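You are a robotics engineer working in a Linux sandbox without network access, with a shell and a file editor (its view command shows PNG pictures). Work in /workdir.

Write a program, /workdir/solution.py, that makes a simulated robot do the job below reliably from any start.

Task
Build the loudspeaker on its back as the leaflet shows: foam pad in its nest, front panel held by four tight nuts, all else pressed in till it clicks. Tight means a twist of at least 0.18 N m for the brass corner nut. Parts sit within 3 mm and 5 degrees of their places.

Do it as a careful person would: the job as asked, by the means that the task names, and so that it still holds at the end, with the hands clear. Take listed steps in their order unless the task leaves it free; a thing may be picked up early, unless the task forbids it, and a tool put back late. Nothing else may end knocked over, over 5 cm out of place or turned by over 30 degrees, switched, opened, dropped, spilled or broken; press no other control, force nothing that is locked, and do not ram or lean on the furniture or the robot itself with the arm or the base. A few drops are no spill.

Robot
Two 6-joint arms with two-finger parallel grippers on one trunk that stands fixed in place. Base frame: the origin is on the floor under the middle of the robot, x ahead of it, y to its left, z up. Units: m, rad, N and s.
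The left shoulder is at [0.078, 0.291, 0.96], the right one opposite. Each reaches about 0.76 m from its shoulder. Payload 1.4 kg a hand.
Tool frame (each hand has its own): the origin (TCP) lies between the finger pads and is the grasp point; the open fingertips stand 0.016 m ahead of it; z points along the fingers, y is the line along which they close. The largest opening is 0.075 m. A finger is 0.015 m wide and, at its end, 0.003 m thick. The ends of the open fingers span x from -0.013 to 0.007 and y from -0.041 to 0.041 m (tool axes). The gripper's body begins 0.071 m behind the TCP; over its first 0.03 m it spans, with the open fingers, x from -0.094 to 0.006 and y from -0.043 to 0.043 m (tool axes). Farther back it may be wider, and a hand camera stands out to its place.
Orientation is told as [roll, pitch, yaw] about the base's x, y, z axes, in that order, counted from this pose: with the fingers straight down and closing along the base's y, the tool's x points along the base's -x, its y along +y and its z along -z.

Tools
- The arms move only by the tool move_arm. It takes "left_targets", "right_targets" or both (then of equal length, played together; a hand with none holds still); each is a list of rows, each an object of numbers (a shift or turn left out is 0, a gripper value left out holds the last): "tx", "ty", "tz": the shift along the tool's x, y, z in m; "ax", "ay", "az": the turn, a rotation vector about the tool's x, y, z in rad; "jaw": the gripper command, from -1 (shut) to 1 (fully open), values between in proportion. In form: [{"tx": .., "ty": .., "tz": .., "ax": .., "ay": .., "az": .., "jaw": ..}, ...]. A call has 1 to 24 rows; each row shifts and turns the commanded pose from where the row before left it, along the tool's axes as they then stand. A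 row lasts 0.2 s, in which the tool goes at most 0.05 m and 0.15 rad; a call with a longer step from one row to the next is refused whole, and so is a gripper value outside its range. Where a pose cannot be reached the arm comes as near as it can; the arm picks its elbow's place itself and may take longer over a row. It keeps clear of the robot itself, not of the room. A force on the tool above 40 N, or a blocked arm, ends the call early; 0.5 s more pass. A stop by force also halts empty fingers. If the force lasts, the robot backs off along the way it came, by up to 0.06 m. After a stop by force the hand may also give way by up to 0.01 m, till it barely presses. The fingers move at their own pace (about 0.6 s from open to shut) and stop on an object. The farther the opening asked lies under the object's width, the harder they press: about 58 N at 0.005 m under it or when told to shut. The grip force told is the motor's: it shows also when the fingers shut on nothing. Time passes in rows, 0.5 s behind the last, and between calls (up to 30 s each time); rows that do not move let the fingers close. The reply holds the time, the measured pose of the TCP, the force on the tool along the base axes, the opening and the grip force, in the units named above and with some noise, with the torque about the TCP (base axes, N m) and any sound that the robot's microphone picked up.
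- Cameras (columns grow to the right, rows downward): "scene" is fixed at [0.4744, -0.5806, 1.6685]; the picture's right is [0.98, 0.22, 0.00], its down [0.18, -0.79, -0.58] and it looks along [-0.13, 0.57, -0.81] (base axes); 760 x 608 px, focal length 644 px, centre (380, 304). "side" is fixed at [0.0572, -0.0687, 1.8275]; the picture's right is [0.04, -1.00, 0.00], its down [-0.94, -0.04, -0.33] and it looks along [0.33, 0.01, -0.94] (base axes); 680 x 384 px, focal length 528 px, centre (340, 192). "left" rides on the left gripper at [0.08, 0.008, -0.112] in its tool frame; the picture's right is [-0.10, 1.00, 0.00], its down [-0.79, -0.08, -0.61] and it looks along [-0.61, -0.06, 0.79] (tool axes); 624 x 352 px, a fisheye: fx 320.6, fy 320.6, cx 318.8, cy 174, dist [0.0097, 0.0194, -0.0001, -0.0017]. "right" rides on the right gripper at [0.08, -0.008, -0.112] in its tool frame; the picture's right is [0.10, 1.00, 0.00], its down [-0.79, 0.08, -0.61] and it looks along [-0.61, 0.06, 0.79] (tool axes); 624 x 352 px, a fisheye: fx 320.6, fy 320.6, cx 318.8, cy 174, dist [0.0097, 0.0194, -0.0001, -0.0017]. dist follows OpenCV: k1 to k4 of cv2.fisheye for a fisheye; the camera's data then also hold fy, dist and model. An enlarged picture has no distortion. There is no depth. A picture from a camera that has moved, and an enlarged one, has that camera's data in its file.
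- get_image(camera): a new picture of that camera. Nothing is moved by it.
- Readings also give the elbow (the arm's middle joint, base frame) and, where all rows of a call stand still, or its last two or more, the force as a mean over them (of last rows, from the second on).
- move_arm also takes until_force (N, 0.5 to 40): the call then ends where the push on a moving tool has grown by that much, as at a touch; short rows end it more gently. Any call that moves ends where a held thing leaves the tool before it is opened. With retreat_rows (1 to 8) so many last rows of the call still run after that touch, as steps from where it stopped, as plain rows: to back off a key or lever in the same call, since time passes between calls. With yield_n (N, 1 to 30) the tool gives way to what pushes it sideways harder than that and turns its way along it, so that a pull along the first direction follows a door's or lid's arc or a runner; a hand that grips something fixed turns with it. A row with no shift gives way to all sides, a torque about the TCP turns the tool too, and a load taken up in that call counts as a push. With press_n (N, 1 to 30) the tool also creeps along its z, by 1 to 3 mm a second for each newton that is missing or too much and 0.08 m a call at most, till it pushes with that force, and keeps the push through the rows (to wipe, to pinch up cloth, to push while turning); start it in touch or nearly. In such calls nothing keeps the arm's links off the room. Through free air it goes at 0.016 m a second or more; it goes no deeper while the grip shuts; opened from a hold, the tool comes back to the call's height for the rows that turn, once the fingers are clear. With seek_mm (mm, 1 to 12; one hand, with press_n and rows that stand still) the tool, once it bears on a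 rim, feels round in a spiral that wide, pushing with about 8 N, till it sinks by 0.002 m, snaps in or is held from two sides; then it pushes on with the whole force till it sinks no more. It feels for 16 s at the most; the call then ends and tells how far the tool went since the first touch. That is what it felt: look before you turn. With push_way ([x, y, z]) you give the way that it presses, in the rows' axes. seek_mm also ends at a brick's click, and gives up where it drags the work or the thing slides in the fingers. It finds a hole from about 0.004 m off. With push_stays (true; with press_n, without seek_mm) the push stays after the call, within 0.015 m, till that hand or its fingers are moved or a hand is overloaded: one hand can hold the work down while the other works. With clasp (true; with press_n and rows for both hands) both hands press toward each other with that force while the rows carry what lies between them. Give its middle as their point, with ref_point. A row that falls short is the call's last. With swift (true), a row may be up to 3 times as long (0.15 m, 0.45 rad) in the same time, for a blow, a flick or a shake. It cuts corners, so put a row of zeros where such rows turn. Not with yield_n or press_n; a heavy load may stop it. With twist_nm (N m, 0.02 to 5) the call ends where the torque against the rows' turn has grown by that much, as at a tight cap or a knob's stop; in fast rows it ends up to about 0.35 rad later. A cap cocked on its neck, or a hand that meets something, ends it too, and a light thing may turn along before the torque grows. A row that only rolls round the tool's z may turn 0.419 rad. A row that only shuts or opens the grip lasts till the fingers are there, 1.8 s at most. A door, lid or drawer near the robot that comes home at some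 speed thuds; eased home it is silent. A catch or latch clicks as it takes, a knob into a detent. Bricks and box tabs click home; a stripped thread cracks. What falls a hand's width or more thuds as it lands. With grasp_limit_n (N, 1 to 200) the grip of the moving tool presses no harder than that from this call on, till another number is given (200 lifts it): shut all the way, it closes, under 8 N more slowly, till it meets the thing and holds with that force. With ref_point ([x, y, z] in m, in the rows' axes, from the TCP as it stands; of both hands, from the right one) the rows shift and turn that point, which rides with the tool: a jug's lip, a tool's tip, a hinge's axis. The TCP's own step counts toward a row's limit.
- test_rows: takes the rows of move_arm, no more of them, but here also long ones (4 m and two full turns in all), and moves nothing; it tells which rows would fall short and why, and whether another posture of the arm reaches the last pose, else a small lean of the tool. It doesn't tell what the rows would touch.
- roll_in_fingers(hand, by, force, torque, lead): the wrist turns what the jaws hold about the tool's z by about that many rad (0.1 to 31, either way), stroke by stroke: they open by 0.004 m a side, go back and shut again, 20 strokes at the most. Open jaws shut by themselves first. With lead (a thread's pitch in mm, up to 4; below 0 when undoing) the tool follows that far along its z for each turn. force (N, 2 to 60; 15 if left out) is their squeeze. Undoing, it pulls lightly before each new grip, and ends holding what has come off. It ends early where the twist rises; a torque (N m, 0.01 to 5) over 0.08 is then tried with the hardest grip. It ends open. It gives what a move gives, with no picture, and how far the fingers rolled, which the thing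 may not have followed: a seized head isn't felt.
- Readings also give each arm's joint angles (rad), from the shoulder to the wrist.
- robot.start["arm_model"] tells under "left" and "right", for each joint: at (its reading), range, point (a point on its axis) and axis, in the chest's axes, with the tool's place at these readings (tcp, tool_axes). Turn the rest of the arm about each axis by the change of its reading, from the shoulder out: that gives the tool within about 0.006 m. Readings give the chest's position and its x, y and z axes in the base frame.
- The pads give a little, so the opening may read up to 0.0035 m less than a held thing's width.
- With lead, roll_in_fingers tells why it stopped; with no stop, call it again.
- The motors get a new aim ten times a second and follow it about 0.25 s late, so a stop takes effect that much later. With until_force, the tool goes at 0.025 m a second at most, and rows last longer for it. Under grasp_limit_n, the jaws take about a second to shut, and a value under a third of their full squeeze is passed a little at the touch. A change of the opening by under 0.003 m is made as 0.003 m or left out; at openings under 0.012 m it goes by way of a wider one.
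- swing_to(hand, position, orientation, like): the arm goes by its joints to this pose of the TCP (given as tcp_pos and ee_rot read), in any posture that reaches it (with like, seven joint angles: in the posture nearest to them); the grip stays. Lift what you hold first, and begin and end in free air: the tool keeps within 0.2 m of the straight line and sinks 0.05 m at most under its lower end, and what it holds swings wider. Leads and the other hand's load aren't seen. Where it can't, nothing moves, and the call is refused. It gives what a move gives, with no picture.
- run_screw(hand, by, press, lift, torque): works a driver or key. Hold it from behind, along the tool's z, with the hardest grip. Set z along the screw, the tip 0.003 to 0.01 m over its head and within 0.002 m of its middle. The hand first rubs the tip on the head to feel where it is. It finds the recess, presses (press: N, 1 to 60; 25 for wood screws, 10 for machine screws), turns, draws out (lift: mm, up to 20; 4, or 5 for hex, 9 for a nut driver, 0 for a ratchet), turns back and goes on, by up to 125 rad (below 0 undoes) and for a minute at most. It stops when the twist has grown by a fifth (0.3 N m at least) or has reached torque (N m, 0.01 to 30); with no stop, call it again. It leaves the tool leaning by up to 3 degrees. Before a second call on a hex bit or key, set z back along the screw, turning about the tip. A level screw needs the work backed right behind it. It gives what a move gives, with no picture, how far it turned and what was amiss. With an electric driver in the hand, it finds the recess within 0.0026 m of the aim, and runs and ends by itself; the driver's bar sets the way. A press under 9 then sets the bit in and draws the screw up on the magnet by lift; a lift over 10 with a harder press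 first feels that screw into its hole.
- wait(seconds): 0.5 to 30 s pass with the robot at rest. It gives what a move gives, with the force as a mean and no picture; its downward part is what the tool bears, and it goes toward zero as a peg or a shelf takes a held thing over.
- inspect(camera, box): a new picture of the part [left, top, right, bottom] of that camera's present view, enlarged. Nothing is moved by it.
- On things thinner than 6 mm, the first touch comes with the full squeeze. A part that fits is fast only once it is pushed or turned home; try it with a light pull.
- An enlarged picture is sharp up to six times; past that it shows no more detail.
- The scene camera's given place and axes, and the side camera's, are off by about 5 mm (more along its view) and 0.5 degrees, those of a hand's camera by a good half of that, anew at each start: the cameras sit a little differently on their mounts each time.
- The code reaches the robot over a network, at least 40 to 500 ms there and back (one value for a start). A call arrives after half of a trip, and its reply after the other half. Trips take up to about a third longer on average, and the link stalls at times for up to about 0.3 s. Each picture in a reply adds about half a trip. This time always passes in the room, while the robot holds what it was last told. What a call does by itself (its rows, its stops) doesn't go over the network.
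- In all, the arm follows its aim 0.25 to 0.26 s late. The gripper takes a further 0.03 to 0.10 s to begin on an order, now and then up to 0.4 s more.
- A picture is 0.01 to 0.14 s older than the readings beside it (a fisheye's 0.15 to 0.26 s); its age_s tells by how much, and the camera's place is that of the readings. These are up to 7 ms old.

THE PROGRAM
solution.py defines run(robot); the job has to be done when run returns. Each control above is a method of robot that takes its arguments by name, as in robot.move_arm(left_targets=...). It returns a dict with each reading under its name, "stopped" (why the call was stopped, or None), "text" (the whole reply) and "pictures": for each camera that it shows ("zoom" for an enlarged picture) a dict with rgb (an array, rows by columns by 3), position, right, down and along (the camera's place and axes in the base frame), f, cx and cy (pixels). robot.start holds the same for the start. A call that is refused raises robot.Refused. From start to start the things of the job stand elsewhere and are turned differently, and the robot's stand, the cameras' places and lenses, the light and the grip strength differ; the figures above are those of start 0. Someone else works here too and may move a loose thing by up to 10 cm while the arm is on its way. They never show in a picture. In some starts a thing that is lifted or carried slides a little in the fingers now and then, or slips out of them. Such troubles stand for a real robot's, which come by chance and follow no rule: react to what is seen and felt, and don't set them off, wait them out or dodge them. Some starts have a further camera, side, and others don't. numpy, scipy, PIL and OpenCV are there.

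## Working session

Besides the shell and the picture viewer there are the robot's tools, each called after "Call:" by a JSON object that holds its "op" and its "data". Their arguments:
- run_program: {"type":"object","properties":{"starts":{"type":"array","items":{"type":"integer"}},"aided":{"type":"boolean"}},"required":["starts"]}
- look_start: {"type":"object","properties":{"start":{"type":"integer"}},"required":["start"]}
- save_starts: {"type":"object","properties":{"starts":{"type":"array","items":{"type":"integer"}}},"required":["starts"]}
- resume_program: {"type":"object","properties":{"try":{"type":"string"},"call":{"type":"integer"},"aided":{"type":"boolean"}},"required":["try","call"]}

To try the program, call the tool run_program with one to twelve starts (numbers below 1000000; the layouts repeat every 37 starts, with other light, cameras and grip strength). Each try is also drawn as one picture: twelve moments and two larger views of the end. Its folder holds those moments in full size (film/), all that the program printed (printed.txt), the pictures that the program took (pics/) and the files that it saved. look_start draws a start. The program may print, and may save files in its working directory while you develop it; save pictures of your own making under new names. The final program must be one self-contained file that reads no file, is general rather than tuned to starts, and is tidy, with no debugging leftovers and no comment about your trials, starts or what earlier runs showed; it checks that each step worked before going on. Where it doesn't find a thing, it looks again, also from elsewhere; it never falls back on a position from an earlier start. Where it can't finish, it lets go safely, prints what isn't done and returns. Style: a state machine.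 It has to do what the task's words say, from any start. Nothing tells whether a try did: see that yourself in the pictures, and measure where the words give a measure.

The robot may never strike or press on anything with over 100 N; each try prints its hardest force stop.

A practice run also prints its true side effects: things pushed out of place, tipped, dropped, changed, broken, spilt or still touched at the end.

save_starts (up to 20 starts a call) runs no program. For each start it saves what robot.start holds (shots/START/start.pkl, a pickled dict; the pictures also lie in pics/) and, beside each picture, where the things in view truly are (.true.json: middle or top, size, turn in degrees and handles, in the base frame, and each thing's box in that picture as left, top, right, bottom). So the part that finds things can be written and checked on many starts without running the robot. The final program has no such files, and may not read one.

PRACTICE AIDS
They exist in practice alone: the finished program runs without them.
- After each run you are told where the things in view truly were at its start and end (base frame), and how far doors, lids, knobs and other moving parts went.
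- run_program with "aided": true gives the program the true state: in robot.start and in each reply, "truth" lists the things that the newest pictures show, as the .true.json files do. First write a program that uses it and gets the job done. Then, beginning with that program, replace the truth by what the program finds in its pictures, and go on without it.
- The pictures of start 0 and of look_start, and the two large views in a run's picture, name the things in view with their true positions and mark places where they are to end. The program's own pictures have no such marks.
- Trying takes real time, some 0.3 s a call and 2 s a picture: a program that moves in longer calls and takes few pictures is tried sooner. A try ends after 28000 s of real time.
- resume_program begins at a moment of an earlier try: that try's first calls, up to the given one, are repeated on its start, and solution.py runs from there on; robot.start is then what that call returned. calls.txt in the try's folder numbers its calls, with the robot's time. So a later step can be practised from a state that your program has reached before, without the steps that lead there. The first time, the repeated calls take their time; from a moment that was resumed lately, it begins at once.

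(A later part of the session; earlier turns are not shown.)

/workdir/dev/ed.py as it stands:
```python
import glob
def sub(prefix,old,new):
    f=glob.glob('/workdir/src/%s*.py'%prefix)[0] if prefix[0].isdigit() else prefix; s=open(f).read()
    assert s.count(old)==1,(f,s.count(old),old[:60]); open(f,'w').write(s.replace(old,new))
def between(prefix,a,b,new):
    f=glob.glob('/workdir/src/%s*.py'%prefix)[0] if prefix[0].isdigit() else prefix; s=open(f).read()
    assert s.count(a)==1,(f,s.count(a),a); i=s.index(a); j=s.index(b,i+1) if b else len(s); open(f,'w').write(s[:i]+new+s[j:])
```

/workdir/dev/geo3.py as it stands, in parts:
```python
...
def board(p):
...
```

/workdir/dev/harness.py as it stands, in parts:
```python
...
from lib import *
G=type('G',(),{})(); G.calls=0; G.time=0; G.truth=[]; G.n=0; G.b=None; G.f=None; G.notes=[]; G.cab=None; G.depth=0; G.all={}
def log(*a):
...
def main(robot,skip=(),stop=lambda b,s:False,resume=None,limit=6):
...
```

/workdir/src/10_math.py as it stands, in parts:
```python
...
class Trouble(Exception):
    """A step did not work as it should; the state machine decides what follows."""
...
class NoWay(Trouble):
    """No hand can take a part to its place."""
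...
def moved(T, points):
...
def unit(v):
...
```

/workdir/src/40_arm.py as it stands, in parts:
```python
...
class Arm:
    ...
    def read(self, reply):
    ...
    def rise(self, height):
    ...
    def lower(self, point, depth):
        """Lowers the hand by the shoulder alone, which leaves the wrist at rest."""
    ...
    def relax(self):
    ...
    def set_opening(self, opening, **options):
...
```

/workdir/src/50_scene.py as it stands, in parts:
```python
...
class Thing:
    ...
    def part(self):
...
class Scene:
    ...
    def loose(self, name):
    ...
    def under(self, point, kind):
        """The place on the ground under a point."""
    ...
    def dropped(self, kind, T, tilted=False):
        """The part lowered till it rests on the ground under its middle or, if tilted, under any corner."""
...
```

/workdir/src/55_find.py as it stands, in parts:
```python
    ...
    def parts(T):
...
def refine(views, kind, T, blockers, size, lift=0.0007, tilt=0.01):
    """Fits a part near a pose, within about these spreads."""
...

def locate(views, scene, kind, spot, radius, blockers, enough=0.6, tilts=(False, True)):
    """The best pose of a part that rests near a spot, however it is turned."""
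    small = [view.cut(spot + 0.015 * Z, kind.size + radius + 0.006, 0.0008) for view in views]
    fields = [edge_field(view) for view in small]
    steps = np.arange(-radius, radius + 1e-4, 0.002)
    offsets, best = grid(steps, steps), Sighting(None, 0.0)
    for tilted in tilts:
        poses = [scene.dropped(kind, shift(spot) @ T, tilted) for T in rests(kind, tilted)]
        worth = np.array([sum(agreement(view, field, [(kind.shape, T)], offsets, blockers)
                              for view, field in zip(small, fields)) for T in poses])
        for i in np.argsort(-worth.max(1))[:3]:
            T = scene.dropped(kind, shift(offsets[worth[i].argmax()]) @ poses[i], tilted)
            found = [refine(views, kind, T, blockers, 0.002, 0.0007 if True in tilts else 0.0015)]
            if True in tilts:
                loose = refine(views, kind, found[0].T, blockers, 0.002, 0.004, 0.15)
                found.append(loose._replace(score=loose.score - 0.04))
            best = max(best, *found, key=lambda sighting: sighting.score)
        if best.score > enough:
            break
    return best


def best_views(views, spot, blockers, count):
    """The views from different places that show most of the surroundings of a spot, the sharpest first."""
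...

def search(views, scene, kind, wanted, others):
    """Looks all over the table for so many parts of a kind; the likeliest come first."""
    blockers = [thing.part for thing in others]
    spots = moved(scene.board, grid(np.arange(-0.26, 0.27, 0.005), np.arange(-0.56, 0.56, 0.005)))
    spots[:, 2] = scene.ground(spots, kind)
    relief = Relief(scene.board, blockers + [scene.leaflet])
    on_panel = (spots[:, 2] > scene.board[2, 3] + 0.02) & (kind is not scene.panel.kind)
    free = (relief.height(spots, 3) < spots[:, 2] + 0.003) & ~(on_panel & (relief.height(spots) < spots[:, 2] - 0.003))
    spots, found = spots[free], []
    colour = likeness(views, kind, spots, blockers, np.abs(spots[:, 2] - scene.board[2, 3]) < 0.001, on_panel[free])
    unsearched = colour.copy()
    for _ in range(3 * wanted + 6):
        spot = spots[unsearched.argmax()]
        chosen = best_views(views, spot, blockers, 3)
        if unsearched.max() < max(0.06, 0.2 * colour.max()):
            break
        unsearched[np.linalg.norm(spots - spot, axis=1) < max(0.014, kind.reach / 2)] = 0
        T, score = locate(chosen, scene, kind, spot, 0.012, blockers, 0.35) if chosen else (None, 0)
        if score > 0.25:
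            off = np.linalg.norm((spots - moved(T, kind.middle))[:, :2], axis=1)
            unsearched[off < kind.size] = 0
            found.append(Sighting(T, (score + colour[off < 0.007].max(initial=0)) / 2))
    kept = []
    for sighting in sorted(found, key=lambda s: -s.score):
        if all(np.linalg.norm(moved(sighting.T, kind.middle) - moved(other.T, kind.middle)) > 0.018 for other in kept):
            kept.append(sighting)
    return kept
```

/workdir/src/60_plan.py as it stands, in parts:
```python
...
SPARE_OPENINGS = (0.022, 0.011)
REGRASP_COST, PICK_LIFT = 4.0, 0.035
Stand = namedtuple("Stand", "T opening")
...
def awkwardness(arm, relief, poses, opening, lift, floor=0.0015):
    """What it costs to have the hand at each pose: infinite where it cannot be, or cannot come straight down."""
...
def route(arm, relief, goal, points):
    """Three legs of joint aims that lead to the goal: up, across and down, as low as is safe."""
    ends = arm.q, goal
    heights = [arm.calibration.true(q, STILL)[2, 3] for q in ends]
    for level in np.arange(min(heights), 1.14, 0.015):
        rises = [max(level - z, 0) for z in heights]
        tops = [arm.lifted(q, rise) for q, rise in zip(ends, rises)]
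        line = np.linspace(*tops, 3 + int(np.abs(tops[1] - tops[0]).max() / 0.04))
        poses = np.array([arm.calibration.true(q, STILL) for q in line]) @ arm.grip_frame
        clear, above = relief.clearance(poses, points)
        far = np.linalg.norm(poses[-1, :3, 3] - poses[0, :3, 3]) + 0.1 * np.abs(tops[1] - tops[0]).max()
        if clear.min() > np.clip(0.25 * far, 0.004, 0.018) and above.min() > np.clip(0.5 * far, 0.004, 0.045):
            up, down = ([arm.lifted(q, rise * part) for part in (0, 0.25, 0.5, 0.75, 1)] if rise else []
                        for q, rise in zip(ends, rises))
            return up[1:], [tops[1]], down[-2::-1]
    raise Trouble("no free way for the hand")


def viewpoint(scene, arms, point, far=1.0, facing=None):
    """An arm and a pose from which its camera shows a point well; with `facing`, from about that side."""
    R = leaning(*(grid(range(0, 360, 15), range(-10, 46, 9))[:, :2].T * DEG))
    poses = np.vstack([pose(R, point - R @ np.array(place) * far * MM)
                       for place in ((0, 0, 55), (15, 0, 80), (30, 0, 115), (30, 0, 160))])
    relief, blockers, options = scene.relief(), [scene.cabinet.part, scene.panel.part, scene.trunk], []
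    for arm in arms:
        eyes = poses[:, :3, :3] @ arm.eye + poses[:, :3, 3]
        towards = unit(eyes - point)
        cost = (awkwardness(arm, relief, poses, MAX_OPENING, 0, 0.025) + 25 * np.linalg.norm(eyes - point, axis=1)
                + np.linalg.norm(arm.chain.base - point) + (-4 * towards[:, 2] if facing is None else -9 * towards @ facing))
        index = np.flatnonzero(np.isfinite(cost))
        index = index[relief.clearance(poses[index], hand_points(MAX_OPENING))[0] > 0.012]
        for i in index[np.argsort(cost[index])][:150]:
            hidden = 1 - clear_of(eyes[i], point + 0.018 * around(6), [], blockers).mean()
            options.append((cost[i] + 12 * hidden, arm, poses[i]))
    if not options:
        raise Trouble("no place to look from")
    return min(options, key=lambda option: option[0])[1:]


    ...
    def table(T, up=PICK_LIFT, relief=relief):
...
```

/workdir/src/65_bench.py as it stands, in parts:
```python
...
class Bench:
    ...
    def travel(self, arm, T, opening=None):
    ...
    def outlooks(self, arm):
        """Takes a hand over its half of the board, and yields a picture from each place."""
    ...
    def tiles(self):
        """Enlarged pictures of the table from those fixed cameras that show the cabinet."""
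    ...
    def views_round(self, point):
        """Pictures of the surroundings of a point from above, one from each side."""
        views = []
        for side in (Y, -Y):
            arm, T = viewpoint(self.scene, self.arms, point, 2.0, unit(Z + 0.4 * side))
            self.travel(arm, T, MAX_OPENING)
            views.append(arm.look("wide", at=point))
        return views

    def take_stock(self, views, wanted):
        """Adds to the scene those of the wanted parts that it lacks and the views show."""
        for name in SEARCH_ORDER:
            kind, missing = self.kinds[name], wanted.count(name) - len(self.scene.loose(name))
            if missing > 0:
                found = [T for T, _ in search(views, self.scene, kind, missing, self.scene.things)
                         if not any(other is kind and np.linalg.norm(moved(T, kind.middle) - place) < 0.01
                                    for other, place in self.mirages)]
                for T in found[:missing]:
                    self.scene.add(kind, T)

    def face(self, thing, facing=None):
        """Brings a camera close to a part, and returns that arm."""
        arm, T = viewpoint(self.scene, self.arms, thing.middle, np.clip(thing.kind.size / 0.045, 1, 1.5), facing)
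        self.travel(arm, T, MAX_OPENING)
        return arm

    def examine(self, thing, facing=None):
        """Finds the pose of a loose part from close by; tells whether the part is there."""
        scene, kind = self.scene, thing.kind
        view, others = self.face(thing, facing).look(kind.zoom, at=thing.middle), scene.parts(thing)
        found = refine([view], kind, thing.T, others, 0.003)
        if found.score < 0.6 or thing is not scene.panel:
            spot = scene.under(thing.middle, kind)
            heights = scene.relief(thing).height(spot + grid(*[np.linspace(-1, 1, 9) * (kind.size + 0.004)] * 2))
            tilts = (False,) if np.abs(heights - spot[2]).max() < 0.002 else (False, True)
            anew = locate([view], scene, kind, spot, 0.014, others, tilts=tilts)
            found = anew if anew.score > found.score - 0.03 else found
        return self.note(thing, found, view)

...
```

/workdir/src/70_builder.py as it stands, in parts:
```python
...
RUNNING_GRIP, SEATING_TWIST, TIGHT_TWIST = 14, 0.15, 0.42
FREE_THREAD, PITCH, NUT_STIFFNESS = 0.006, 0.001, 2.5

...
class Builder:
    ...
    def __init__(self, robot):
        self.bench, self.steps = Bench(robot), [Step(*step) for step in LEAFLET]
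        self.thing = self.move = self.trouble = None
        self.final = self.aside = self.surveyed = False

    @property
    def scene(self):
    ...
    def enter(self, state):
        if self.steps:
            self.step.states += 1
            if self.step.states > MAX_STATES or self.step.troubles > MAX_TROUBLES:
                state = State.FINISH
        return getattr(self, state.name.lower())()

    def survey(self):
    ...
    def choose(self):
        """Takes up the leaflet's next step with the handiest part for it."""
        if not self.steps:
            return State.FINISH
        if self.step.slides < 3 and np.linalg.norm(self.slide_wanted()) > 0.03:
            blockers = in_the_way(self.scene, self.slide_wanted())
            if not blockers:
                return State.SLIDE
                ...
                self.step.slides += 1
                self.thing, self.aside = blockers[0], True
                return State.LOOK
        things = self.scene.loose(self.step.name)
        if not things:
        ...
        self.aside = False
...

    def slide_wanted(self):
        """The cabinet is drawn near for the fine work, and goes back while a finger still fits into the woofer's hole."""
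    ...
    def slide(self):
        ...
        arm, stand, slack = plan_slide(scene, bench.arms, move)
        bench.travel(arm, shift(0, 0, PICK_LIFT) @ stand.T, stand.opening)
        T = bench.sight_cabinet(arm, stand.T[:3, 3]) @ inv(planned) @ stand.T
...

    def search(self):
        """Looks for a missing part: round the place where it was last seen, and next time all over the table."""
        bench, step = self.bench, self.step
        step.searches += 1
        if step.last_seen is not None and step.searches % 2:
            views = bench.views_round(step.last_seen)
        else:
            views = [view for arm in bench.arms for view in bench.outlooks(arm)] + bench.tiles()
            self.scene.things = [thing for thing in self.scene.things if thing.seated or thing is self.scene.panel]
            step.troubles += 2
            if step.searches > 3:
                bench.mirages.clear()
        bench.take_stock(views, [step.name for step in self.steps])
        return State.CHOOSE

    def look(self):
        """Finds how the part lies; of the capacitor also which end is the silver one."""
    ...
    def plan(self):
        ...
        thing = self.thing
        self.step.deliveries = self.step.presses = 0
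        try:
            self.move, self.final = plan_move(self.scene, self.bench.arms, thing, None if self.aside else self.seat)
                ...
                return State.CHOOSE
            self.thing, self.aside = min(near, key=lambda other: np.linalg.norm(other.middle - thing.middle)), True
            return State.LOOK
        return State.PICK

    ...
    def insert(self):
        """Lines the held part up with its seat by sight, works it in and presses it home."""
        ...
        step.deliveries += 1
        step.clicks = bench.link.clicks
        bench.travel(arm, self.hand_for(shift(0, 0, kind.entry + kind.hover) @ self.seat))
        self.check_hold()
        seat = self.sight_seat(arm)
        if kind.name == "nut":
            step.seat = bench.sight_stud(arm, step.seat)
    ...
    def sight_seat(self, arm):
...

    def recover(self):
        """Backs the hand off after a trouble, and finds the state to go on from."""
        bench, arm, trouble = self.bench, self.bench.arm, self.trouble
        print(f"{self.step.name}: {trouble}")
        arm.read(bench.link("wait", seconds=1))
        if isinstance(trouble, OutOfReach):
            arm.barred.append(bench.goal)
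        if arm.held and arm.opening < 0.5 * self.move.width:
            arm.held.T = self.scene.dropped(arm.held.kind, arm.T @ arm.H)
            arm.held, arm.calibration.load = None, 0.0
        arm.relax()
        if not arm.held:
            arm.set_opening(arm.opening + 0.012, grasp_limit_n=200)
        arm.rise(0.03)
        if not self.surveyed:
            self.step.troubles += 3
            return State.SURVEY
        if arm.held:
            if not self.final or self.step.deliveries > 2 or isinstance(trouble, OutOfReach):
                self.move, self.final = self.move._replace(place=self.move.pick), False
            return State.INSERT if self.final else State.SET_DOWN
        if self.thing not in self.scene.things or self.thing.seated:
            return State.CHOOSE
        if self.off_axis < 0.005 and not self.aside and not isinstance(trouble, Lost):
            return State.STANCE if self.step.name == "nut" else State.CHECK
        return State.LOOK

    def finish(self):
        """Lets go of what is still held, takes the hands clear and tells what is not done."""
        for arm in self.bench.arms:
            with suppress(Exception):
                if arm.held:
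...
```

```bash
cd /workdir/dev; export OMP_NUM_THREADS=1 OPENBLAS_NUM_THREADS=1
python3 - <<'E'
from ed import *
sub('55','''def locate(views, scene, kind, spot, radius, blockers, enough=0.6, tilts=(False, True)):
    """The best pose of a part that rests near a spot, however it is turned."""
''','''def locate(views, scene, kind, spot, blockers, enough=0.6, tilts=(False, True)):
    """The best pose of a part that rests near a spot, however it is turned."""
    radius = min(0.009 + 0.3 * kind.size, 0.03)
''')
sub('55','locate(chosen, scene, kind, spot, 0.012, blockers, 0.35)','locate(chosen, scene, kind, spot, blockers, 0.35)')
sub('65','locate([view], scene, kind, spot, 0.014, others, tilts=tilts)','locate([view], scene, kind, spot, others, tilts=tilts)')
sub('60','REGRASP_COST, PICK_LIFT = 4.0, 0.035','REGRASP_COST, PICK_LIFT = 4.0, 0.042')
sub('60','np.clip(0.5 * far, 0.004, 0.045)','np.clip(0.6 * far, 0.004, 0.07)')
sub('60','awkwardness(arm, relief, poses, MAX_OPENING, 0, 0.025)','awkwardness(arm, relief, poses, MAX_OPENING, 0, 0.048)')
sub('60','raise Trouble("no place to look from")','raise NoWay("no place to look from")')
between('65','    def take_stock(','    def face(','''    def has_gone(self, thing, views):
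        """Whether the views show the place of a part without the part."""
        others = self.scene.parts(thing)
        chosen = best_views(views, self.scene.under(thing.middle, thing.kind), others, 3)
        return bool(chosen) and refine(chosen, thing.kind, thing.T, others, 0.002).score < 0.4

    def take_stock(self, views, wanted):
        """Looks for those of the wanted parts that the scene lacks, or that have gone from their places."""
        scene = self.scene
        gone = [thing for thing in scene.things if not thing.seated and self.has_gone(thing, views)]
        scene.things = [thing for thing in scene.things if thing not in gone]
        for name in SEARCH_ORDER:
            kind, missing = self.kinds[name], wanted.count(name) - len(scene.loose(name))
            if missing > 0:
                found = [sighting for sighting in search(views, scene, kind, missing, scene.things) if not any(
                    other is kind and np.linalg.norm(moved(sighting.T, kind.middle) - place) < 0.01
                    for other, place in self.mirages)]
                found += [Sighting(thing.T, 0.4) for thing in gone if thing.kind is kind]
                for T, _ in distinct(kind, found)[:missing]:
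                    scene.add(kind, T)

''')
sub('55','''    kept = []
    for sighting in sorted(found, key=lambda s: -s.score):
        if all(np.linalg.norm(moved(sighting.T, kind.middle) - moved(other.T, kind.middle)) > 0.018 for other in kept):
            kept.append(sighting)
    return kept
''','''    return distinct(kind, found)
''')
sub('55','''def search(views''','''def distinct(kind, sightings):
    """The sightings of different parts, the likeliest first."""
    kept = []
    for sighting in sorted(sightings, key=lambda s: -s.score):
        if all(np.linalg.norm(moved(sighting.T, kind.middle) - moved(other.T, kind.middle)) > 0.018 for other in kept):
            kept.append(sighting)
    return kept


def search(views''')
sub('65','''        view, others = self.face(thing, facing).look(kind.zoom, at=thing.middle), scene.parts(thing)
''','''        try:
            view, others = self.face(thing, facing).look(kind.zoom, at=thing.middle), scene.parts(thing)
        except NoWay:
            return False
''')
sub('65','''            arm, T = viewpoint(self.scene, self.arms, point, 2.0, unit(Z + 0.4 * side))
            self.travel(arm, T, MAX_OPENING)
            views.append(arm.look("wide", at=point))
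''','''            with suppress(NoWay):
                arm, T = viewpoint(self.scene, self.arms, point, 2.0, unit(Z + 0.4 * side))
                self.travel(arm, T, MAX_OPENING)
                views.append(arm.look("wide", at=point))
''')
between('70','    def search(self):','    def look(self):','''    def search(self):
        """Looks what has gone where: round the place of the last trouble, and next time all over the table."""
        bench, step = self.bench, self.step
        step.searches += 1
        if step.last_seen is not None and step.searches % 3:
            views = bench.views_round(step.last_seen)
        else:
            views = [view for arm in bench.arms for view in bench.outlooks(arm)]
            step.troubles += 2
            if step.searches > 4:
                bench.mirages.clear()
        step.last_seen = None
        bench.take_stock(views + bench.tiles(), [step.name for step in self.steps])
        return State.CHOOSE

''')
sub('70','''        if self.step.slides < 3 and np''','''        for thing in self.scene.loose("tube"):
            if self.rescues < 3 and thing.T[2, 2] < 0.9 and (thing.middle - self.scene.board[:3, 3])[0] < -BRINK:
                self.rescues += 1
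                return self.put_aside(thing)
        if self.step.slides < 3 and np''')
sub('70','''                self.thing, self.aside = blockers[0], True
                return State.LOOK
''','''                return self.put_aside(blockers[0])
''')
sub('70','''    def slide_wanted(self):''','''    def put_aside(self, thing):
        self.thing, self.aside = thing, True
        return State.LOOK

    def slide_wanted(self):''')
sub('70','''            self.thing, self.aside = min(near, key=lambda other: np.linalg.norm(other.middle - thing.middle)), True
            return State.LOOK
''','''            return self.put_aside(min(near, key=lambda other: np.linalg.norm(other.middle - thing.middle)))
''')
sub('70','''        """Takes up the leaflet's next step with the handiest part for it."""''','''        """Takes up the leaflet's next step with the handiest part for it; first stands up a tube that could roll off."""''')
sub('70','''FREE_THREAD, PITCH''','''BRINK = 0.125
FREE_THREAD, PITCH''')
sub('70','''        self.final = self.aside = self.surveyed = False
''','''        self.final = self.aside = self.surveyed = False
        self.state, self.rescues = None, 0
''')
sub('70','''        return getattr(self, state.name.lower())()
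''','''        if state is not State.RECOVER:
            self.state = state
        return getattr(self, state.name.lower())()
''')
sub('70','''        self.step.deliveries = self.step.presses = 0
''','''        self.step.deliveries, self.step.presses, self.step.clicks = 0, 0, None
''')
sub('70','''        step.clicks = bench.link.clicks
        bench.travel''','''        bench.travel''')
sub('70','''        seat = self.sight_seat(arm)
        (self.thread_on''','''        seat, step.clicks = self.sight_seat(arm), bench.link.clicks
        (self.thread_on''')
between('70','    def recover(self):','    def finish(self):','''    def recover(self):
        """Backs the hand off after a trouble, and finds the state to go on from."""
        bench, arm, trouble, step = self.bench, self.bench.arm, self.trouble, self.step
        print(f"{step.name}: {trouble}")
        arm.read(bench.link("wait", seconds=1))
        if isinstance(trouble, OutOfReach):
            arm.barred.append(bench.goal)
        if arm.held and (self.clicked or arm.opening < 0.5 * self.move.width):
            arm.held.T = self.scene.dropped(arm.held.kind, arm.T @ arm.H)
            arm.held, arm.calibration.load = None, 0.0
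        arm.relax()
        if not arm.held:
            arm.set_opening(arm.opening + 0.012, grasp_limit_n=200)
        arm.rise(0.03)
        if not self.surveyed:
            step.troubles += 3
            return State.SURVEY
        if arm.held:
            if not self.final or step.deliveries > 2 or isinstance(trouble, OutOfReach):
                self.move, self.final = self.move._replace(place=self.move.pick), False
            return State.INSERT if self.final else State.SET_DOWN
        if self.thing not in self.scene.things or self.thing.seated:
            return State.CHOOSE
        if step.clicks is not None and self.off_axis < 0.005 and not isinstance(trouble, Lost):
            return State.STANCE if step.name == "nut" else State.CHECK
        if self.state in (State.LOOK, State.PICK, State.SET_DOWN) and isinstance(trouble, (Stopped, Lost)):
            step.last_seen = self.thing.middle
            return State.SEARCH
        return State.LOOK

''')
E
grep -n "step.clicks\|misses\|failures" ../src/*.py; python3 names.py | grep -v "unused local"
```

```text
../src/50_scene.py:102:        self.failures = self.misses = 0
../src/70_builder.py:56:        return self.thing.kind.clicks and self.step.clicks is not None and self.bench.link.clicks > self.step.clicks
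../src/70_builder.py:101:        self.thing = min(things, key=lambda thing: thing.failures + np.linalg.norm(thing.middle - self.seat[:3, 3]))
../src/70_builder.py:152:        if thing.misses > 2 or not (bench.examine(thing) or bench.examine(thing, unit(Z + np.cross(Z, bench.arm.T[:3, 0])))):
../src/70_builder.py:168:        self.step.deliveries, self.step.presses, self.step.clicks = 0, 0, None
../src/70_builder.py:172:            thing.failures += 1
../src/70_builder.py:174:            near = [other for other in self.scene.things if not other.seated and other.failures < thing.failures
../src/70_builder.py:176:            if self.aside or not near or any(other.failures < thing.failures for other in self.scene.loose(self.step.name)):
../src/70_builder.py:198:            thing.misses += 1
../src/70_builder.py:256:        seat, step.clicks = self.sight_seat(arm), bench.link.clicks
../src/70_builder.py:400:        nut.misses = 0 if 0.017 < arm.opening < 0.026 else nut.misses + 1
../src/70_builder.py:401:        if nut.misses:
../src/70_builder.py:402:            raise (Trouble if nut.misses == 1 else Lost)("the fingers missed the nut")
../src/70_builder.py:481:        if step.clicks is not None and self.off_axis < 0.005 and not isinstance(trouble, Lost):
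unused: ['run']
unused methods: ['survey', 'choose', 'slide', 'search', 'plan', 'check', 'stance', 'screw', 'tighten', 'recover', 'finish']
long lines: [395]
```

```bash
cd /workdir; cat > solution.py <<'E'
import sys; sys.path.insert(0,'/workdir/dev')
import harness
def run(robot): harness.main(robot,skip=('crossover','capacitor','foam','nut','tube','tweeter'),limit=4,stop=lambda b,s:harness.G.time>900)
E
```

```text
(no output)
```

Call:
{"op": "run_program", "data": {"starts": [5,8,12,17], "aided": true}}

```text
start 5: the program ran to its end; ended at 157 s after 86 calls; force stops 0; side effects: none; picture: runs/040_start5/film.png
truly, at the start (base frame, m): yellow foam pad middle [0.494, 0.39, 0.784], turned 8.0 degrees; cream front panel middle [0.426, 0.222, 0.789], turned -90.0 degrees; green crossover board middle [0.339, 0.415, 0.785], turned -143.0 degrees; blue capacitor middle [0.326, 0.347, 0.779], turned -39.0 degrees; brass corner nut middle [0.321, -0.086, 0.776], turned -90.0 degrees; brass corner nut middle [0.321, -0.144, 0.776], turned -90.0 degrees; brass corner nut middle [0.321, -0.202, 0.776], turned -90.0 degrees; brass corner nut middle [0.321, -0.26, 0.776], turned -90.0 degrees; woofer middle [0.506, -0.116, 0.803], turned -90.0 degrees; silver trim ring middle [0.506, -0.256, 0.775], turned -90.0 degrees; tweeter middle [0.37, -0.277, 0.786], turned 49.0 degrees; grey port tube middle [0.386, -0.063, 0.785], turned 124.0 degrees; grey port tube middle [0.287, -0.321, 0.785], turned -63.0 degrees; speaker cabinet middle [0.426, 0.044, 0.823], turned -90.0 degrees; speaker work board middle [0.426, 0.044, 0.773], turned -90.0 degrees; loudspeaker leaflet middle [0.68, -0.045, 0.893], turned -90.0 degrees
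truly, at the end (base frame, m): yellow foam pad middle [0.494, 0.39, 0.784], turned 8.0 degrees; cream front panel middle [0.426, 0.222, 0.789], turned -90.0 degrees; green crossover board middle [0.339, 0.415, 0.785], turned -143.0 degrees; blue capacitor middle [0.327, 0.348, 0.779], turned 47.0 degrees; brass corner nut middle [0.321, -0.086, 0.776], turned -90.0 degrees; brass corner nut middle [0.321, -0.144, 0.776], turned -90.0 degrees; brass corner nut middle [0.321, -0.202, 0.776], turned -90.0 degrees; brass corner nut middle [0.321, -0.26, 0.776], turned -90.0 degrees; woofer middle [0.506, -0.116, 0.803], turned -90.0 degrees; silver trim ring middle [0.506, -0.256, 0.775], turned -90.0 degrees; tweeter middle [0.37, -0.277, 0.786], turned 49.0 degrees; grey port tube middle [0.391, -0.061, 0.784], turned 45.0 degrees; grey port tube middle [0.269, -0.321, 0.78], turned -151.0 degrees
truly, parts that move: lighter trigger slides from 0 (shut) to 3 (open) mm: -0 at the start, -0 to -0 on the way, -0 at the end; music box lid turns from 0 (shut) to 100 (open) degrees: -0 at the start, -0 to -0 on the way, -0 at the end
left: ['panel', 'nut', 'nut', 'nut', 'nut', 'tube', 'tube', 'tweeter', 'woofer', 'ring'] t 157 cpu 55 mem 196 panel:SET_DOWN:AttributeError

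start 8: the program ran to its end; ended at 436 s after 211 calls; force stops 0; side effects: none; picture: runs/040_start8/film.png
truly, at the start (base frame, m): yellow foam pad middle [0.501, 0.419, 0.784], turned -90.0 degrees; cream front panel middle [0.426, 0.272, 0.789], turned -90.0 degrees; green crossover board middle [0.304, 0.428, 0.785], turned 158.0 degrees; blue capacitor middle [0.398, 0.459, 0.779], turned -73.0 degrees; brass corner nut middle [0.321, -0.036, 0.776], turned -90.0 degrees; brass corner nut middle [0.321, -0.094, 0.776], turned -90.0 degrees; brass corner nut middle [0.321, -0.152, 0.776], turned -90.0 degrees; brass corner nut middle [0.292, -0.211, 0.776], turned -135.0 degrees; woofer middle [0.506, -0.066, 0.803], turned -90.0 degrees; silver trim ring middle [0.506, -0.206, 0.775], turned -90.0 degrees; tweeter middle [0.461, -0.284, 0.786], turned 11.0 degrees; grey port tube middle [0.393, -0.243, 0.785], turned -91.0 degrees; grey port tube middle [0.355, -0.075, 0.785], turned 96.0 degrees; speaker cabinet middle [0.426, 0.094, 0.823], turned -90.0 degrees; speaker work board middle [0.426, 0.094, 0.773], turned -90.0 degrees
truly, at the end (base frame, m): yellow foam pad middle [0.501, 0.419, 0.784], turned -90.0 degrees; cream front panel middle [0.426, 0.095, 0.86], turned -90.0 degrees; green crossover board middle [0.304, 0.428, 0.785], turned 158.0 degrees; blue capacitor middle [0.4, 0.459, 0.779], turned -4.0 degrees; brass corner nut middle [0.321, -0.036, 0.776], turned -90.0 degrees; brass corner nut middle [0.321, -0.094, 0.776], turned -90.0 degrees; brass corner nut middle [0.321, -0.152, 0.776], turned -90.0 degrees; brass corner nut middle [0.292, -0.211, 0.776], turned -135.0 degrees; woofer middle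 [0.39, 0.095, 0.856], turned -75.0 degrees; silver trim ring middle [0.39, 0.095, 0.873], turned -75.0 degrees; tweeter middle [0.461, -0.284, 0.786], turned 11.0 degrees; grey port tube middle [0.387, -0.243, 0.784], turned -170.0 degrees; grey port tube middle [0.35, -0.076, 0.784], turned 175.0 degrees
truly, parts that move: lighter trigger slides from 0 (shut) to 3 (open) mm: -0 at the start, -0 to -0 on the way, -0 at the end
left: [] t 436 cpu 59 mem 216 ring:search

start 12: the program ran to its end; ended at 412 s after 228 calls; force stops 0; side effects: none; picture: runs/040_start12/film.png
truly, at the start (base frame, m): yellow foam pad middle [0.601, 0.369, 0.784], turned -90.0 degrees; cream front panel middle [0.526, 0.222, 0.789], turned -90.0 degrees; green crossover board middle [0.444, 0.422, 0.785], turned 114.0 degrees; blue capacitor middle [0.496, 0.413, 0.779], turned -19.0 degrees; brass corner nut middle [0.421, -0.086, 0.776], turned -90.0 degrees; brass corner nut middle [0.421, -0.144, 0.776], turned -90.0 degrees; brass corner nut middle [0.421, -0.202, 0.776], turned -90.0 degrees; brass corner nut middle [0.394, -0.251, 0.776], turned -7.0 degrees; woofer middle [0.606, -0.116, 0.803], turned -90.0 degrees; silver trim ring middle [0.606, -0.256, 0.775], turned -90.0 degrees; tweeter middle [0.469, -0.065, 0.786], turned -67.0 degrees; grey port tube middle [0.499, -0.271, 0.785], turned -3.0 degrees; grey port tube middle [0.484, -0.371, 0.773], turned -172.0 degrees; speaker cabinet middle [0.526, 0.044, 0.823], turned -90.0 degrees; speaker work board middle [0.526, 0.044, 0.773], turned -90.0 degrees
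truly, at the end (base frame, m): yellow foam pad middle [0.601, 0.369, 0.784], turned -90.0 degrees; cream front panel middle [0.526, 0.046, 0.86], turned -90.0 degrees; green crossover board middle [0.444, 0.422, 0.785], turned 114.0 degrees; blue capacitor middle [0.496, 0.411, 0.779], turned -100.0 degrees; brass corner nut middle [0.421, -0.086, 0.776], turned -90.0 degrees; brass corner nut middle [0.421, -0.144, 0.776], turned -90.0 degrees; brass corner nut middle [0.421, -0.202, 0.776], turned -90.0 degrees; brass corner nut middle [0.394, -0.251, 0.776], turned -7.0 degrees; woofer middle [0.49, 0.046, 0.856], turned -59.0 degrees; silver trim ring middle [0.49, 0.046, 0.873], turned -59.0 degrees; tweeter middle [0.469, -0.065, 0.786], turned -67.0 degrees; grey port tube middle [0.498, -0.276, 0.784], turned -82.0 degrees; grey port tube middle [0.484, -0.371, 0.773], turned -172.0 degrees
truly, parts that move: lighter trigger slides from 0 (shut) to 3 (open) mm: -0 at the start, -0 to -0 on the way, -0 at the end
left: [] t 412 cpu 58 mem 190

start 17: the program ran to its end; ended at 456 s after 247 calls; force stops 0; side effects: none; picture: runs/040_start17/film.png
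truly, at the start (base frame, m): yellow foam pad middle [0.551, 0.319, 0.784], turned -90.0 degrees; cream front panel middle [0.476, 0.172, 0.789], turned -90.0 degrees; green crossover board middle [0.441, 0.367, 0.785], turned 74.0 degrees; blue capacitor middle [0.336, 0.238, 0.779], turned -38.0 degrees; brass corner nut middle [0.371, -0.136, 0.776], turned -90.0 degrees; brass corner nut middle [0.371, -0.194, 0.776], turned -90.0 degrees; brass corner nut middle [0.365, -0.234, 0.776], turned 81.0 degrees; brass corner nut middle [0.371, -0.31, 0.776], turned -90.0 degrees; woofer middle [0.556, -0.166, 0.803], turned -90.0 degrees; silver trim ring middle [0.556, -0.306, 0.775], turned -90.0 degrees; tweeter middle [0.413, -0.129, 0.786], turned -53.0 degrees; grey port tube middle [0.339, -0.346, 0.785], turned -137.0 degrees; grey port tube middle [0.434, -0.321, 0.785], turned 41.0 degrees; speaker cabinet middle [0.476, -0.006, 0.823], turned -90.0 degrees; speaker work board middle [0.476, -0.006, 0.773], turned -90.0 degrees
truly, at the end (base frame, m): yellow foam pad middle [0.551, 0.319, 0.784], turned -90.0 degrees; cream front panel middle [0.475, -0.004, 0.86], turned -90.0 degrees; green crossover board middle [0.441, 0.367, 0.785], turned 74.0 degrees; blue capacitor middle [0.339, 0.24, 0.779], turned 44.0 degrees; brass corner nut middle [0.371, -0.136, 0.776], turned -90.0 degrees; brass corner nut middle [0.371, -0.194, 0.776], turned -90.0 degrees; brass corner nut middle [0.365, -0.234, 0.776], turned 81.0 degrees; brass corner nut middle [0.371, -0.31, 0.776], turned -90.0 degrees; woofer middle [0.439, -0.004, 0.856], turned -60.0 degrees; silver trim ring middle [0.439, -0.004, 0.873], turned -45.0 degrees; tweeter middle [0.413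, -0.129, 0.786], turned -53.0 degrees; grey port tube middle [0.421, -0.447, 0.779], turned -165.0 degrees; grey port tube middle [0.437, -0.325, 0.784], turned -38.0 degrees
truly, parts that move: lighter trigger slides from 0 (shut) to 3 (open) mm: -0 at the start, -0 to -0 on the way, -0 at the end; music box lid turns from 0 (shut) to 100 (open) degrees: -0 at the start, -0 to -0 on the way, -0 at the end
left: [] t 456 cpu 61 mem 199
```

```bash
cd /workdir; grep -h TROUBLE runs/040_*/log.txt; for s in 8 17; do grep -v "cal \|jaw\|cabinet\|haul\|^      !" runs/040_start$s/log.txt | cut -c1-170 | sed -n '/^LOOK ring/,$p'; done; sed -n '/^LOOK/,/^SLIDE/p' runs/040_start17/log.txt | cut -c1-150 | head -40
```

```text
   TROUBLE enter:73 / set_down:239 AttributeError("'G' object has no attribute 'seat'")
LOOK ring c136 t284 u55 r561
   see ring r 120/-10/1 0.71 moved [0.1 -1.6 0.9] 0.2deg tilt 0 err [-1.7 1.7 -0.1] y-90 t0 #16
PLAN ring c140 t292 u55 r570
   plan ring right 2.3 final -90/0/0 -60/0/0 G [-1.0 -46.5 18.0] open [31.0 31.0]
PICK ring c140 t292 u55 r570
   see ring r -90/0/0 0.00 moved [0.0 0.0 0.0] 0.0deg tilt 0 err [-20.7 73.7 -0.1] y-90 t0 #17
LOOK ring c145 t305 u56 r584
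   see ring r 120/-10/-0 0.07 moved [0.0 0.0 0.0] 0.0deg tilt 0 err [-20.7 73.7 -0.1] y-90 t0 #18
   see ring r -105/-10/-0 0.05 moved [0.0 0.0 0.0] 0.0deg tilt 0 err [-20.7 73.7 -0.1] y-90 t0 #19
SEARCH ring c155 t330 u56 r609
   search ring 5 0.63[61.1 -228.8 3.8]
   stock cpu 1
LOOK ring c168 t350 u58 r638
   see ring r -90/-10/0 0.81 moved [-0.3 0.0 0.7] 0.0deg tilt 0 err [-0.4 0.6 -0.0] y-90 t0 #20
PLAN ring c171 t361 u58 r646
   plan ring right 2.3 final -75/-0/0 -60/0/0 G [-1.0 -46.5 18.0] open [31.0 31.0]
PICK ring c171 t361 u58 r646
   see ring r -75/-0/-1 0.83 moved [0.0 -0.0 -0.0] 0.0deg tilt 0 err [-0.4 0.6 0.0] y-90 t0 #21
   trim -75/-0/0 [0.8 -0.4 0.9] -> [0.8 -0.4 0.9] 0 calls
   see ring r -75/-0/0 0.86 moved [-0.7 -0.2 0.1] 0.3deg tilt 1 err [-0.7 0.6 0.9] y-90 t0 #22
INSERT ring c178 t373 u58 r668
   held 0.75 [0.5 0.1 0.1 3.0 0.4 0.0] w 6.2 err [-0.2 0.3 1.5] y-75 t1 #23
   held 0.76 [0.2 -0.3 0.0 1.6 1.7 0.0] w 6.2 err [0.6 0.2 0.5] y-75 t0 #25
   trim -60/0/1 [-0.2 0.4 4.3] -> [0.9 0.5 5.0] 3 calls
   lower [0.1 0.3 -0.3]
   in [0.1 0.3 -0.3]
   in [0.6 0.1 -0.8]
CHECK ring c194 t400 u59 r719
   see ring l 74/-10/-0 0.81 moved [1.3 0.4 0.9] 0.1deg tilt 0 err [-0.3 -0.9 1.1] y-75 t0 at [-36.0 0.0 103.5] #28
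PRESS ring c199 t411 u59 r732
   see ring l 80/-0/0 0.76 moved [-0.4 -1.7 -0.1] 0.1deg tilt 0 err [0.1 0.8 1.2] y-75 t0 at [-36.0 0.0 103.5] #29
   trim 80/-1/-0 [0.5 0.8 3.4] -> [0.9 -1.1 4.7] 2 calls
   push 4 [3.2 21.4 7.7] [ 1.4 -0.6  3.7]
   push 9 [2.5 21.5 6.8] [ 0.8 -0.2  9.8]
   push 15 [2.5 22.2 4.9] [ 0.8 -0.3 19. ]
CHECK ring c210 t432 u59 r773
FINISH  c210 t432 u59 r773
The loudspeaker is built.
LOOK ring c194 t362 u59 r757
   see ring r 105/-10/1 0.71 moved [0.7 1.3 0.6] 0.2deg tilt 0 err [-2.2 -0.7 -0.1] y-90 t0 #24
PLAN ring c198 t369 u59 r765
   plan ring right 2.1 final -105/0/0 -60/0/0 G [-1.0 -46.5 18.0] open [31.0 31.0]
PICK ring c198 t369 u60 r765
   see ring r -105/1/-0 0.79 moved [-0.7 -0.9 0.0] 0.1deg tilt 0 err [-1.5 0.2 -0.1] y-90 t0 #25
   trim -105/1/1 [-1.7 1.2 -0.5] -> [0.7 -1.0 0.5] 2 calls
   see ring r -105/1/1 0.76 moved [-0.2 -0.2 0.5] 0.5deg tilt 1 err [-1.8 0.6 -0.6] y-90 t0 #26
INSERT ring c210 t391 u60 r792
   held 0.78 [0.2 -0.5 -0.2 1.5 0.6 -0.0] w 6.4 err [-0.7 1.3 1.6] y-45 t0 #27
   held 0.80 [0.3 -0.3 -0.2 2.3 3.1 -0.0] w 6.4 err [0.3 0.2 1.5] y-46 t0 #29
   trim -60/0/-0 [-0.9 0.3 3.3] -> [0.3 0.5 3.1] 4 calls
   lower [0.4 0.0 -0.0]
   in [0.4 0.0 -0.0]
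   in [0.2 -0.6 -0.3]
CHECK ring c227 t416 u60 r846
   see ring r -75/-10/0 0.79 moved [1.7 -1.1 0.8] 0.5deg tilt 0 err [-0.9 1.1 0.8] y-45 t0 at [-36.0 1.0 103.5] #32
PRESS ring c231 t420 u60 r851
   see ring r 150/0/-0 0.77 moved [-0.3 0.6 -0.3] 0.4deg tilt 0 err [-0.7 0.5 1.1] y-45 t0 at [-36.0 1.0 103.5] #33
   trim 150/1/-1 [0.9 -0.1 4.7] -> [0.5 0.9 5.2] 3 calls
   push 4 [-18.4 9.6 7.5] [-0.5 -0.1  5.5]
   push 9 [-19.9 8.9 5.1] [-0.2 -0.4 11.4]
   push 15 [-20.2 8.8 2.7] [ 2.7  2.2 17.9]
CHECK ring c245 t449 u61 r896
FINISH  c245 t449 u61 r896
The loudspeaker is built.
LOOK panel c54 t82 u55 r207
   see tube r -120/-10/-0 0.62 moved [-0.1 0.5 0.7] 0.2deg tilt 85 err [-1.2 1.4 -0.1] y-137 t84 #1
PLAN panel c57 t119 u56 r233
   plan tube right 5.8 relay to [-72.0 -443.2 26.0] 43/-25/0 15/60/0 G [-12.4 0.0 36.5] open [52.0 52.0]
PICK panel c57 t119 u56 r234
   see tube r 43/-24/0 0.46 moved [0.5 0.2 -0.0] 0.2deg tilt 84 err [-1.7 1.2 -0.1] y-137 t84 #2
   trim 43/-24/-0 [-0.4 0.3 -1.0] -> [-0.4 0.3 -1.0] 0 calls
   jaw 0 -> 29.2
   see tube r 43/-24/-0 0.64 moved [-0.4 -0.7 -0.0] 0.4deg tilt 85 err [-1.2 1.7 -0.1] y-136 t84 #3
SET_DOWN panel c66 t138 u56 r254
   held 0.74 [-0.3 -0.2 -0.1 1.2 -1.4 -2.1] w 29.2 err [1.3 2.4 -0.1] y-165 t1 #4
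   jaw 52 -> 52.0
SLIDE panel c75 t155 u56 r278
LOOK panel c93 t184 u57 r356
   see panel l 89/-10/0 0.90 moved [-0.0 0.0 -0.2] 0.3deg tilt 0 err [0.8 -0.0 0.2] y-90 t0 #7
PLAN panel c97 t195 u57 r367
   plan panel left 2.8 final 0/15/0 -1/15/0 G [-38.5 56.5 10.5] open [49.0 49.0]
PICK panel c97 t195 u57 r367
   see panel l 1/15/0 0.92 moved [-0.1 -0.5 0.1] 0.2deg tilt 0 err [0.9 0.5 0.1] y-90 t0 #8
   trim 0/15/0 [-0.0 0.9 0.3] -> [-0.0 0.9 0.3] 0 calls
   jaw 0 -> 26.0
   see panel l 0/15/0 0.89 moved [-0.1 -0.7 -0.1] 0.4deg tilt 0 err [0.7 1.1 0.2] y-90 t0 #9
INSERT panel c105 t209 u57 r393
   held 0.82 [-0.2 -0.1 -0.1 -0.5 -1.0 0.2] w 26.0 err [0.6 0.4 1.6] y-91 t1 #10
   cabinet 0.69/186 [-0.4 2.2 -0.6] [1.1 2.1 0.7] total [-51.3 0.8 -13.0] true [-51.0 1.0 -1588.2] #11
   held 0.83 [-0.2 0.2 0.1 0.7 0.9 -1.4] w 26.0 err [0.2 -0.1 2.1] y-91 t0 #12
   cabinet 0.74/144 [-0.0 -0.0 -0.3] [0.5 2.0 1.7] total [-51.4 0.8 -11.3] true [-51.0 1.0 -1588.2] #13
   trim -0/16/1 [-1.9 -1.7 6.8] -> [0.6 -0.5 5.8] 4 calls
   lower [0.6 0.1 21.3]
   rub [-1.0 -0.1 21.3] d0.4 -> [-0.7 -0.7 20.4] Fz -0.1
   rub [-0.1 1.3 20.4] d0.4 -> [-0.4 0.1 20.3] Fz 0.1
   rub [0.6 -1.6 20.3] d0.5 -> [-1.0 -1.0 20.2] Fz 0.2
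   rub [1.2 1.4 20.2] d1.4 -> [0.7 1.1 19.8] Fz 3.1
   rub [-1.8 -0.8 19.8] d0.7 -> [0.2 0.2 20.0] Fz 0.2
   rub [1.6 -1.3 20.0] d1.0 -> [0.3 -0.6 16.6] Fz -0.3
   in [0.3 -0.6 16.6]
   rub [0.9 0.3 6.4] d0.4 -> [-1.1 -0.4 6.7] Fz 3.3
   rub [0.4 1.0 6.7] d0.6 -> [-0.8 0.1 6.7] Fz 2.9
   rub [0.8 -1.4 6.7] d0.8 -> [-1.3 -0.8 6.5] Fz 4.6
   rub [1.3 1.3 6.5] d1.9 -> [-0.2 1.0 6.2] Fz 4.3
```

```bash
cd /workdir; sed -i 's/G.depth=0; G.all={}/G.depth=0; G.all={}; G.seat=np.eye(4)/' dev/harness.py; cat > solution.py <<'E'
import sys; sys.path.insert(0,'/workdir/dev')
import harness
def run(robot): harness.main(robot,limit=8,stop=lambda b,s:harness.G.time>3600)
E
grep -c "G.seat=np.eye" dev/harness.py; rm -rf runs/0[01]*/pics runs/02[0-35-9]*/pics
```

```text
1
```

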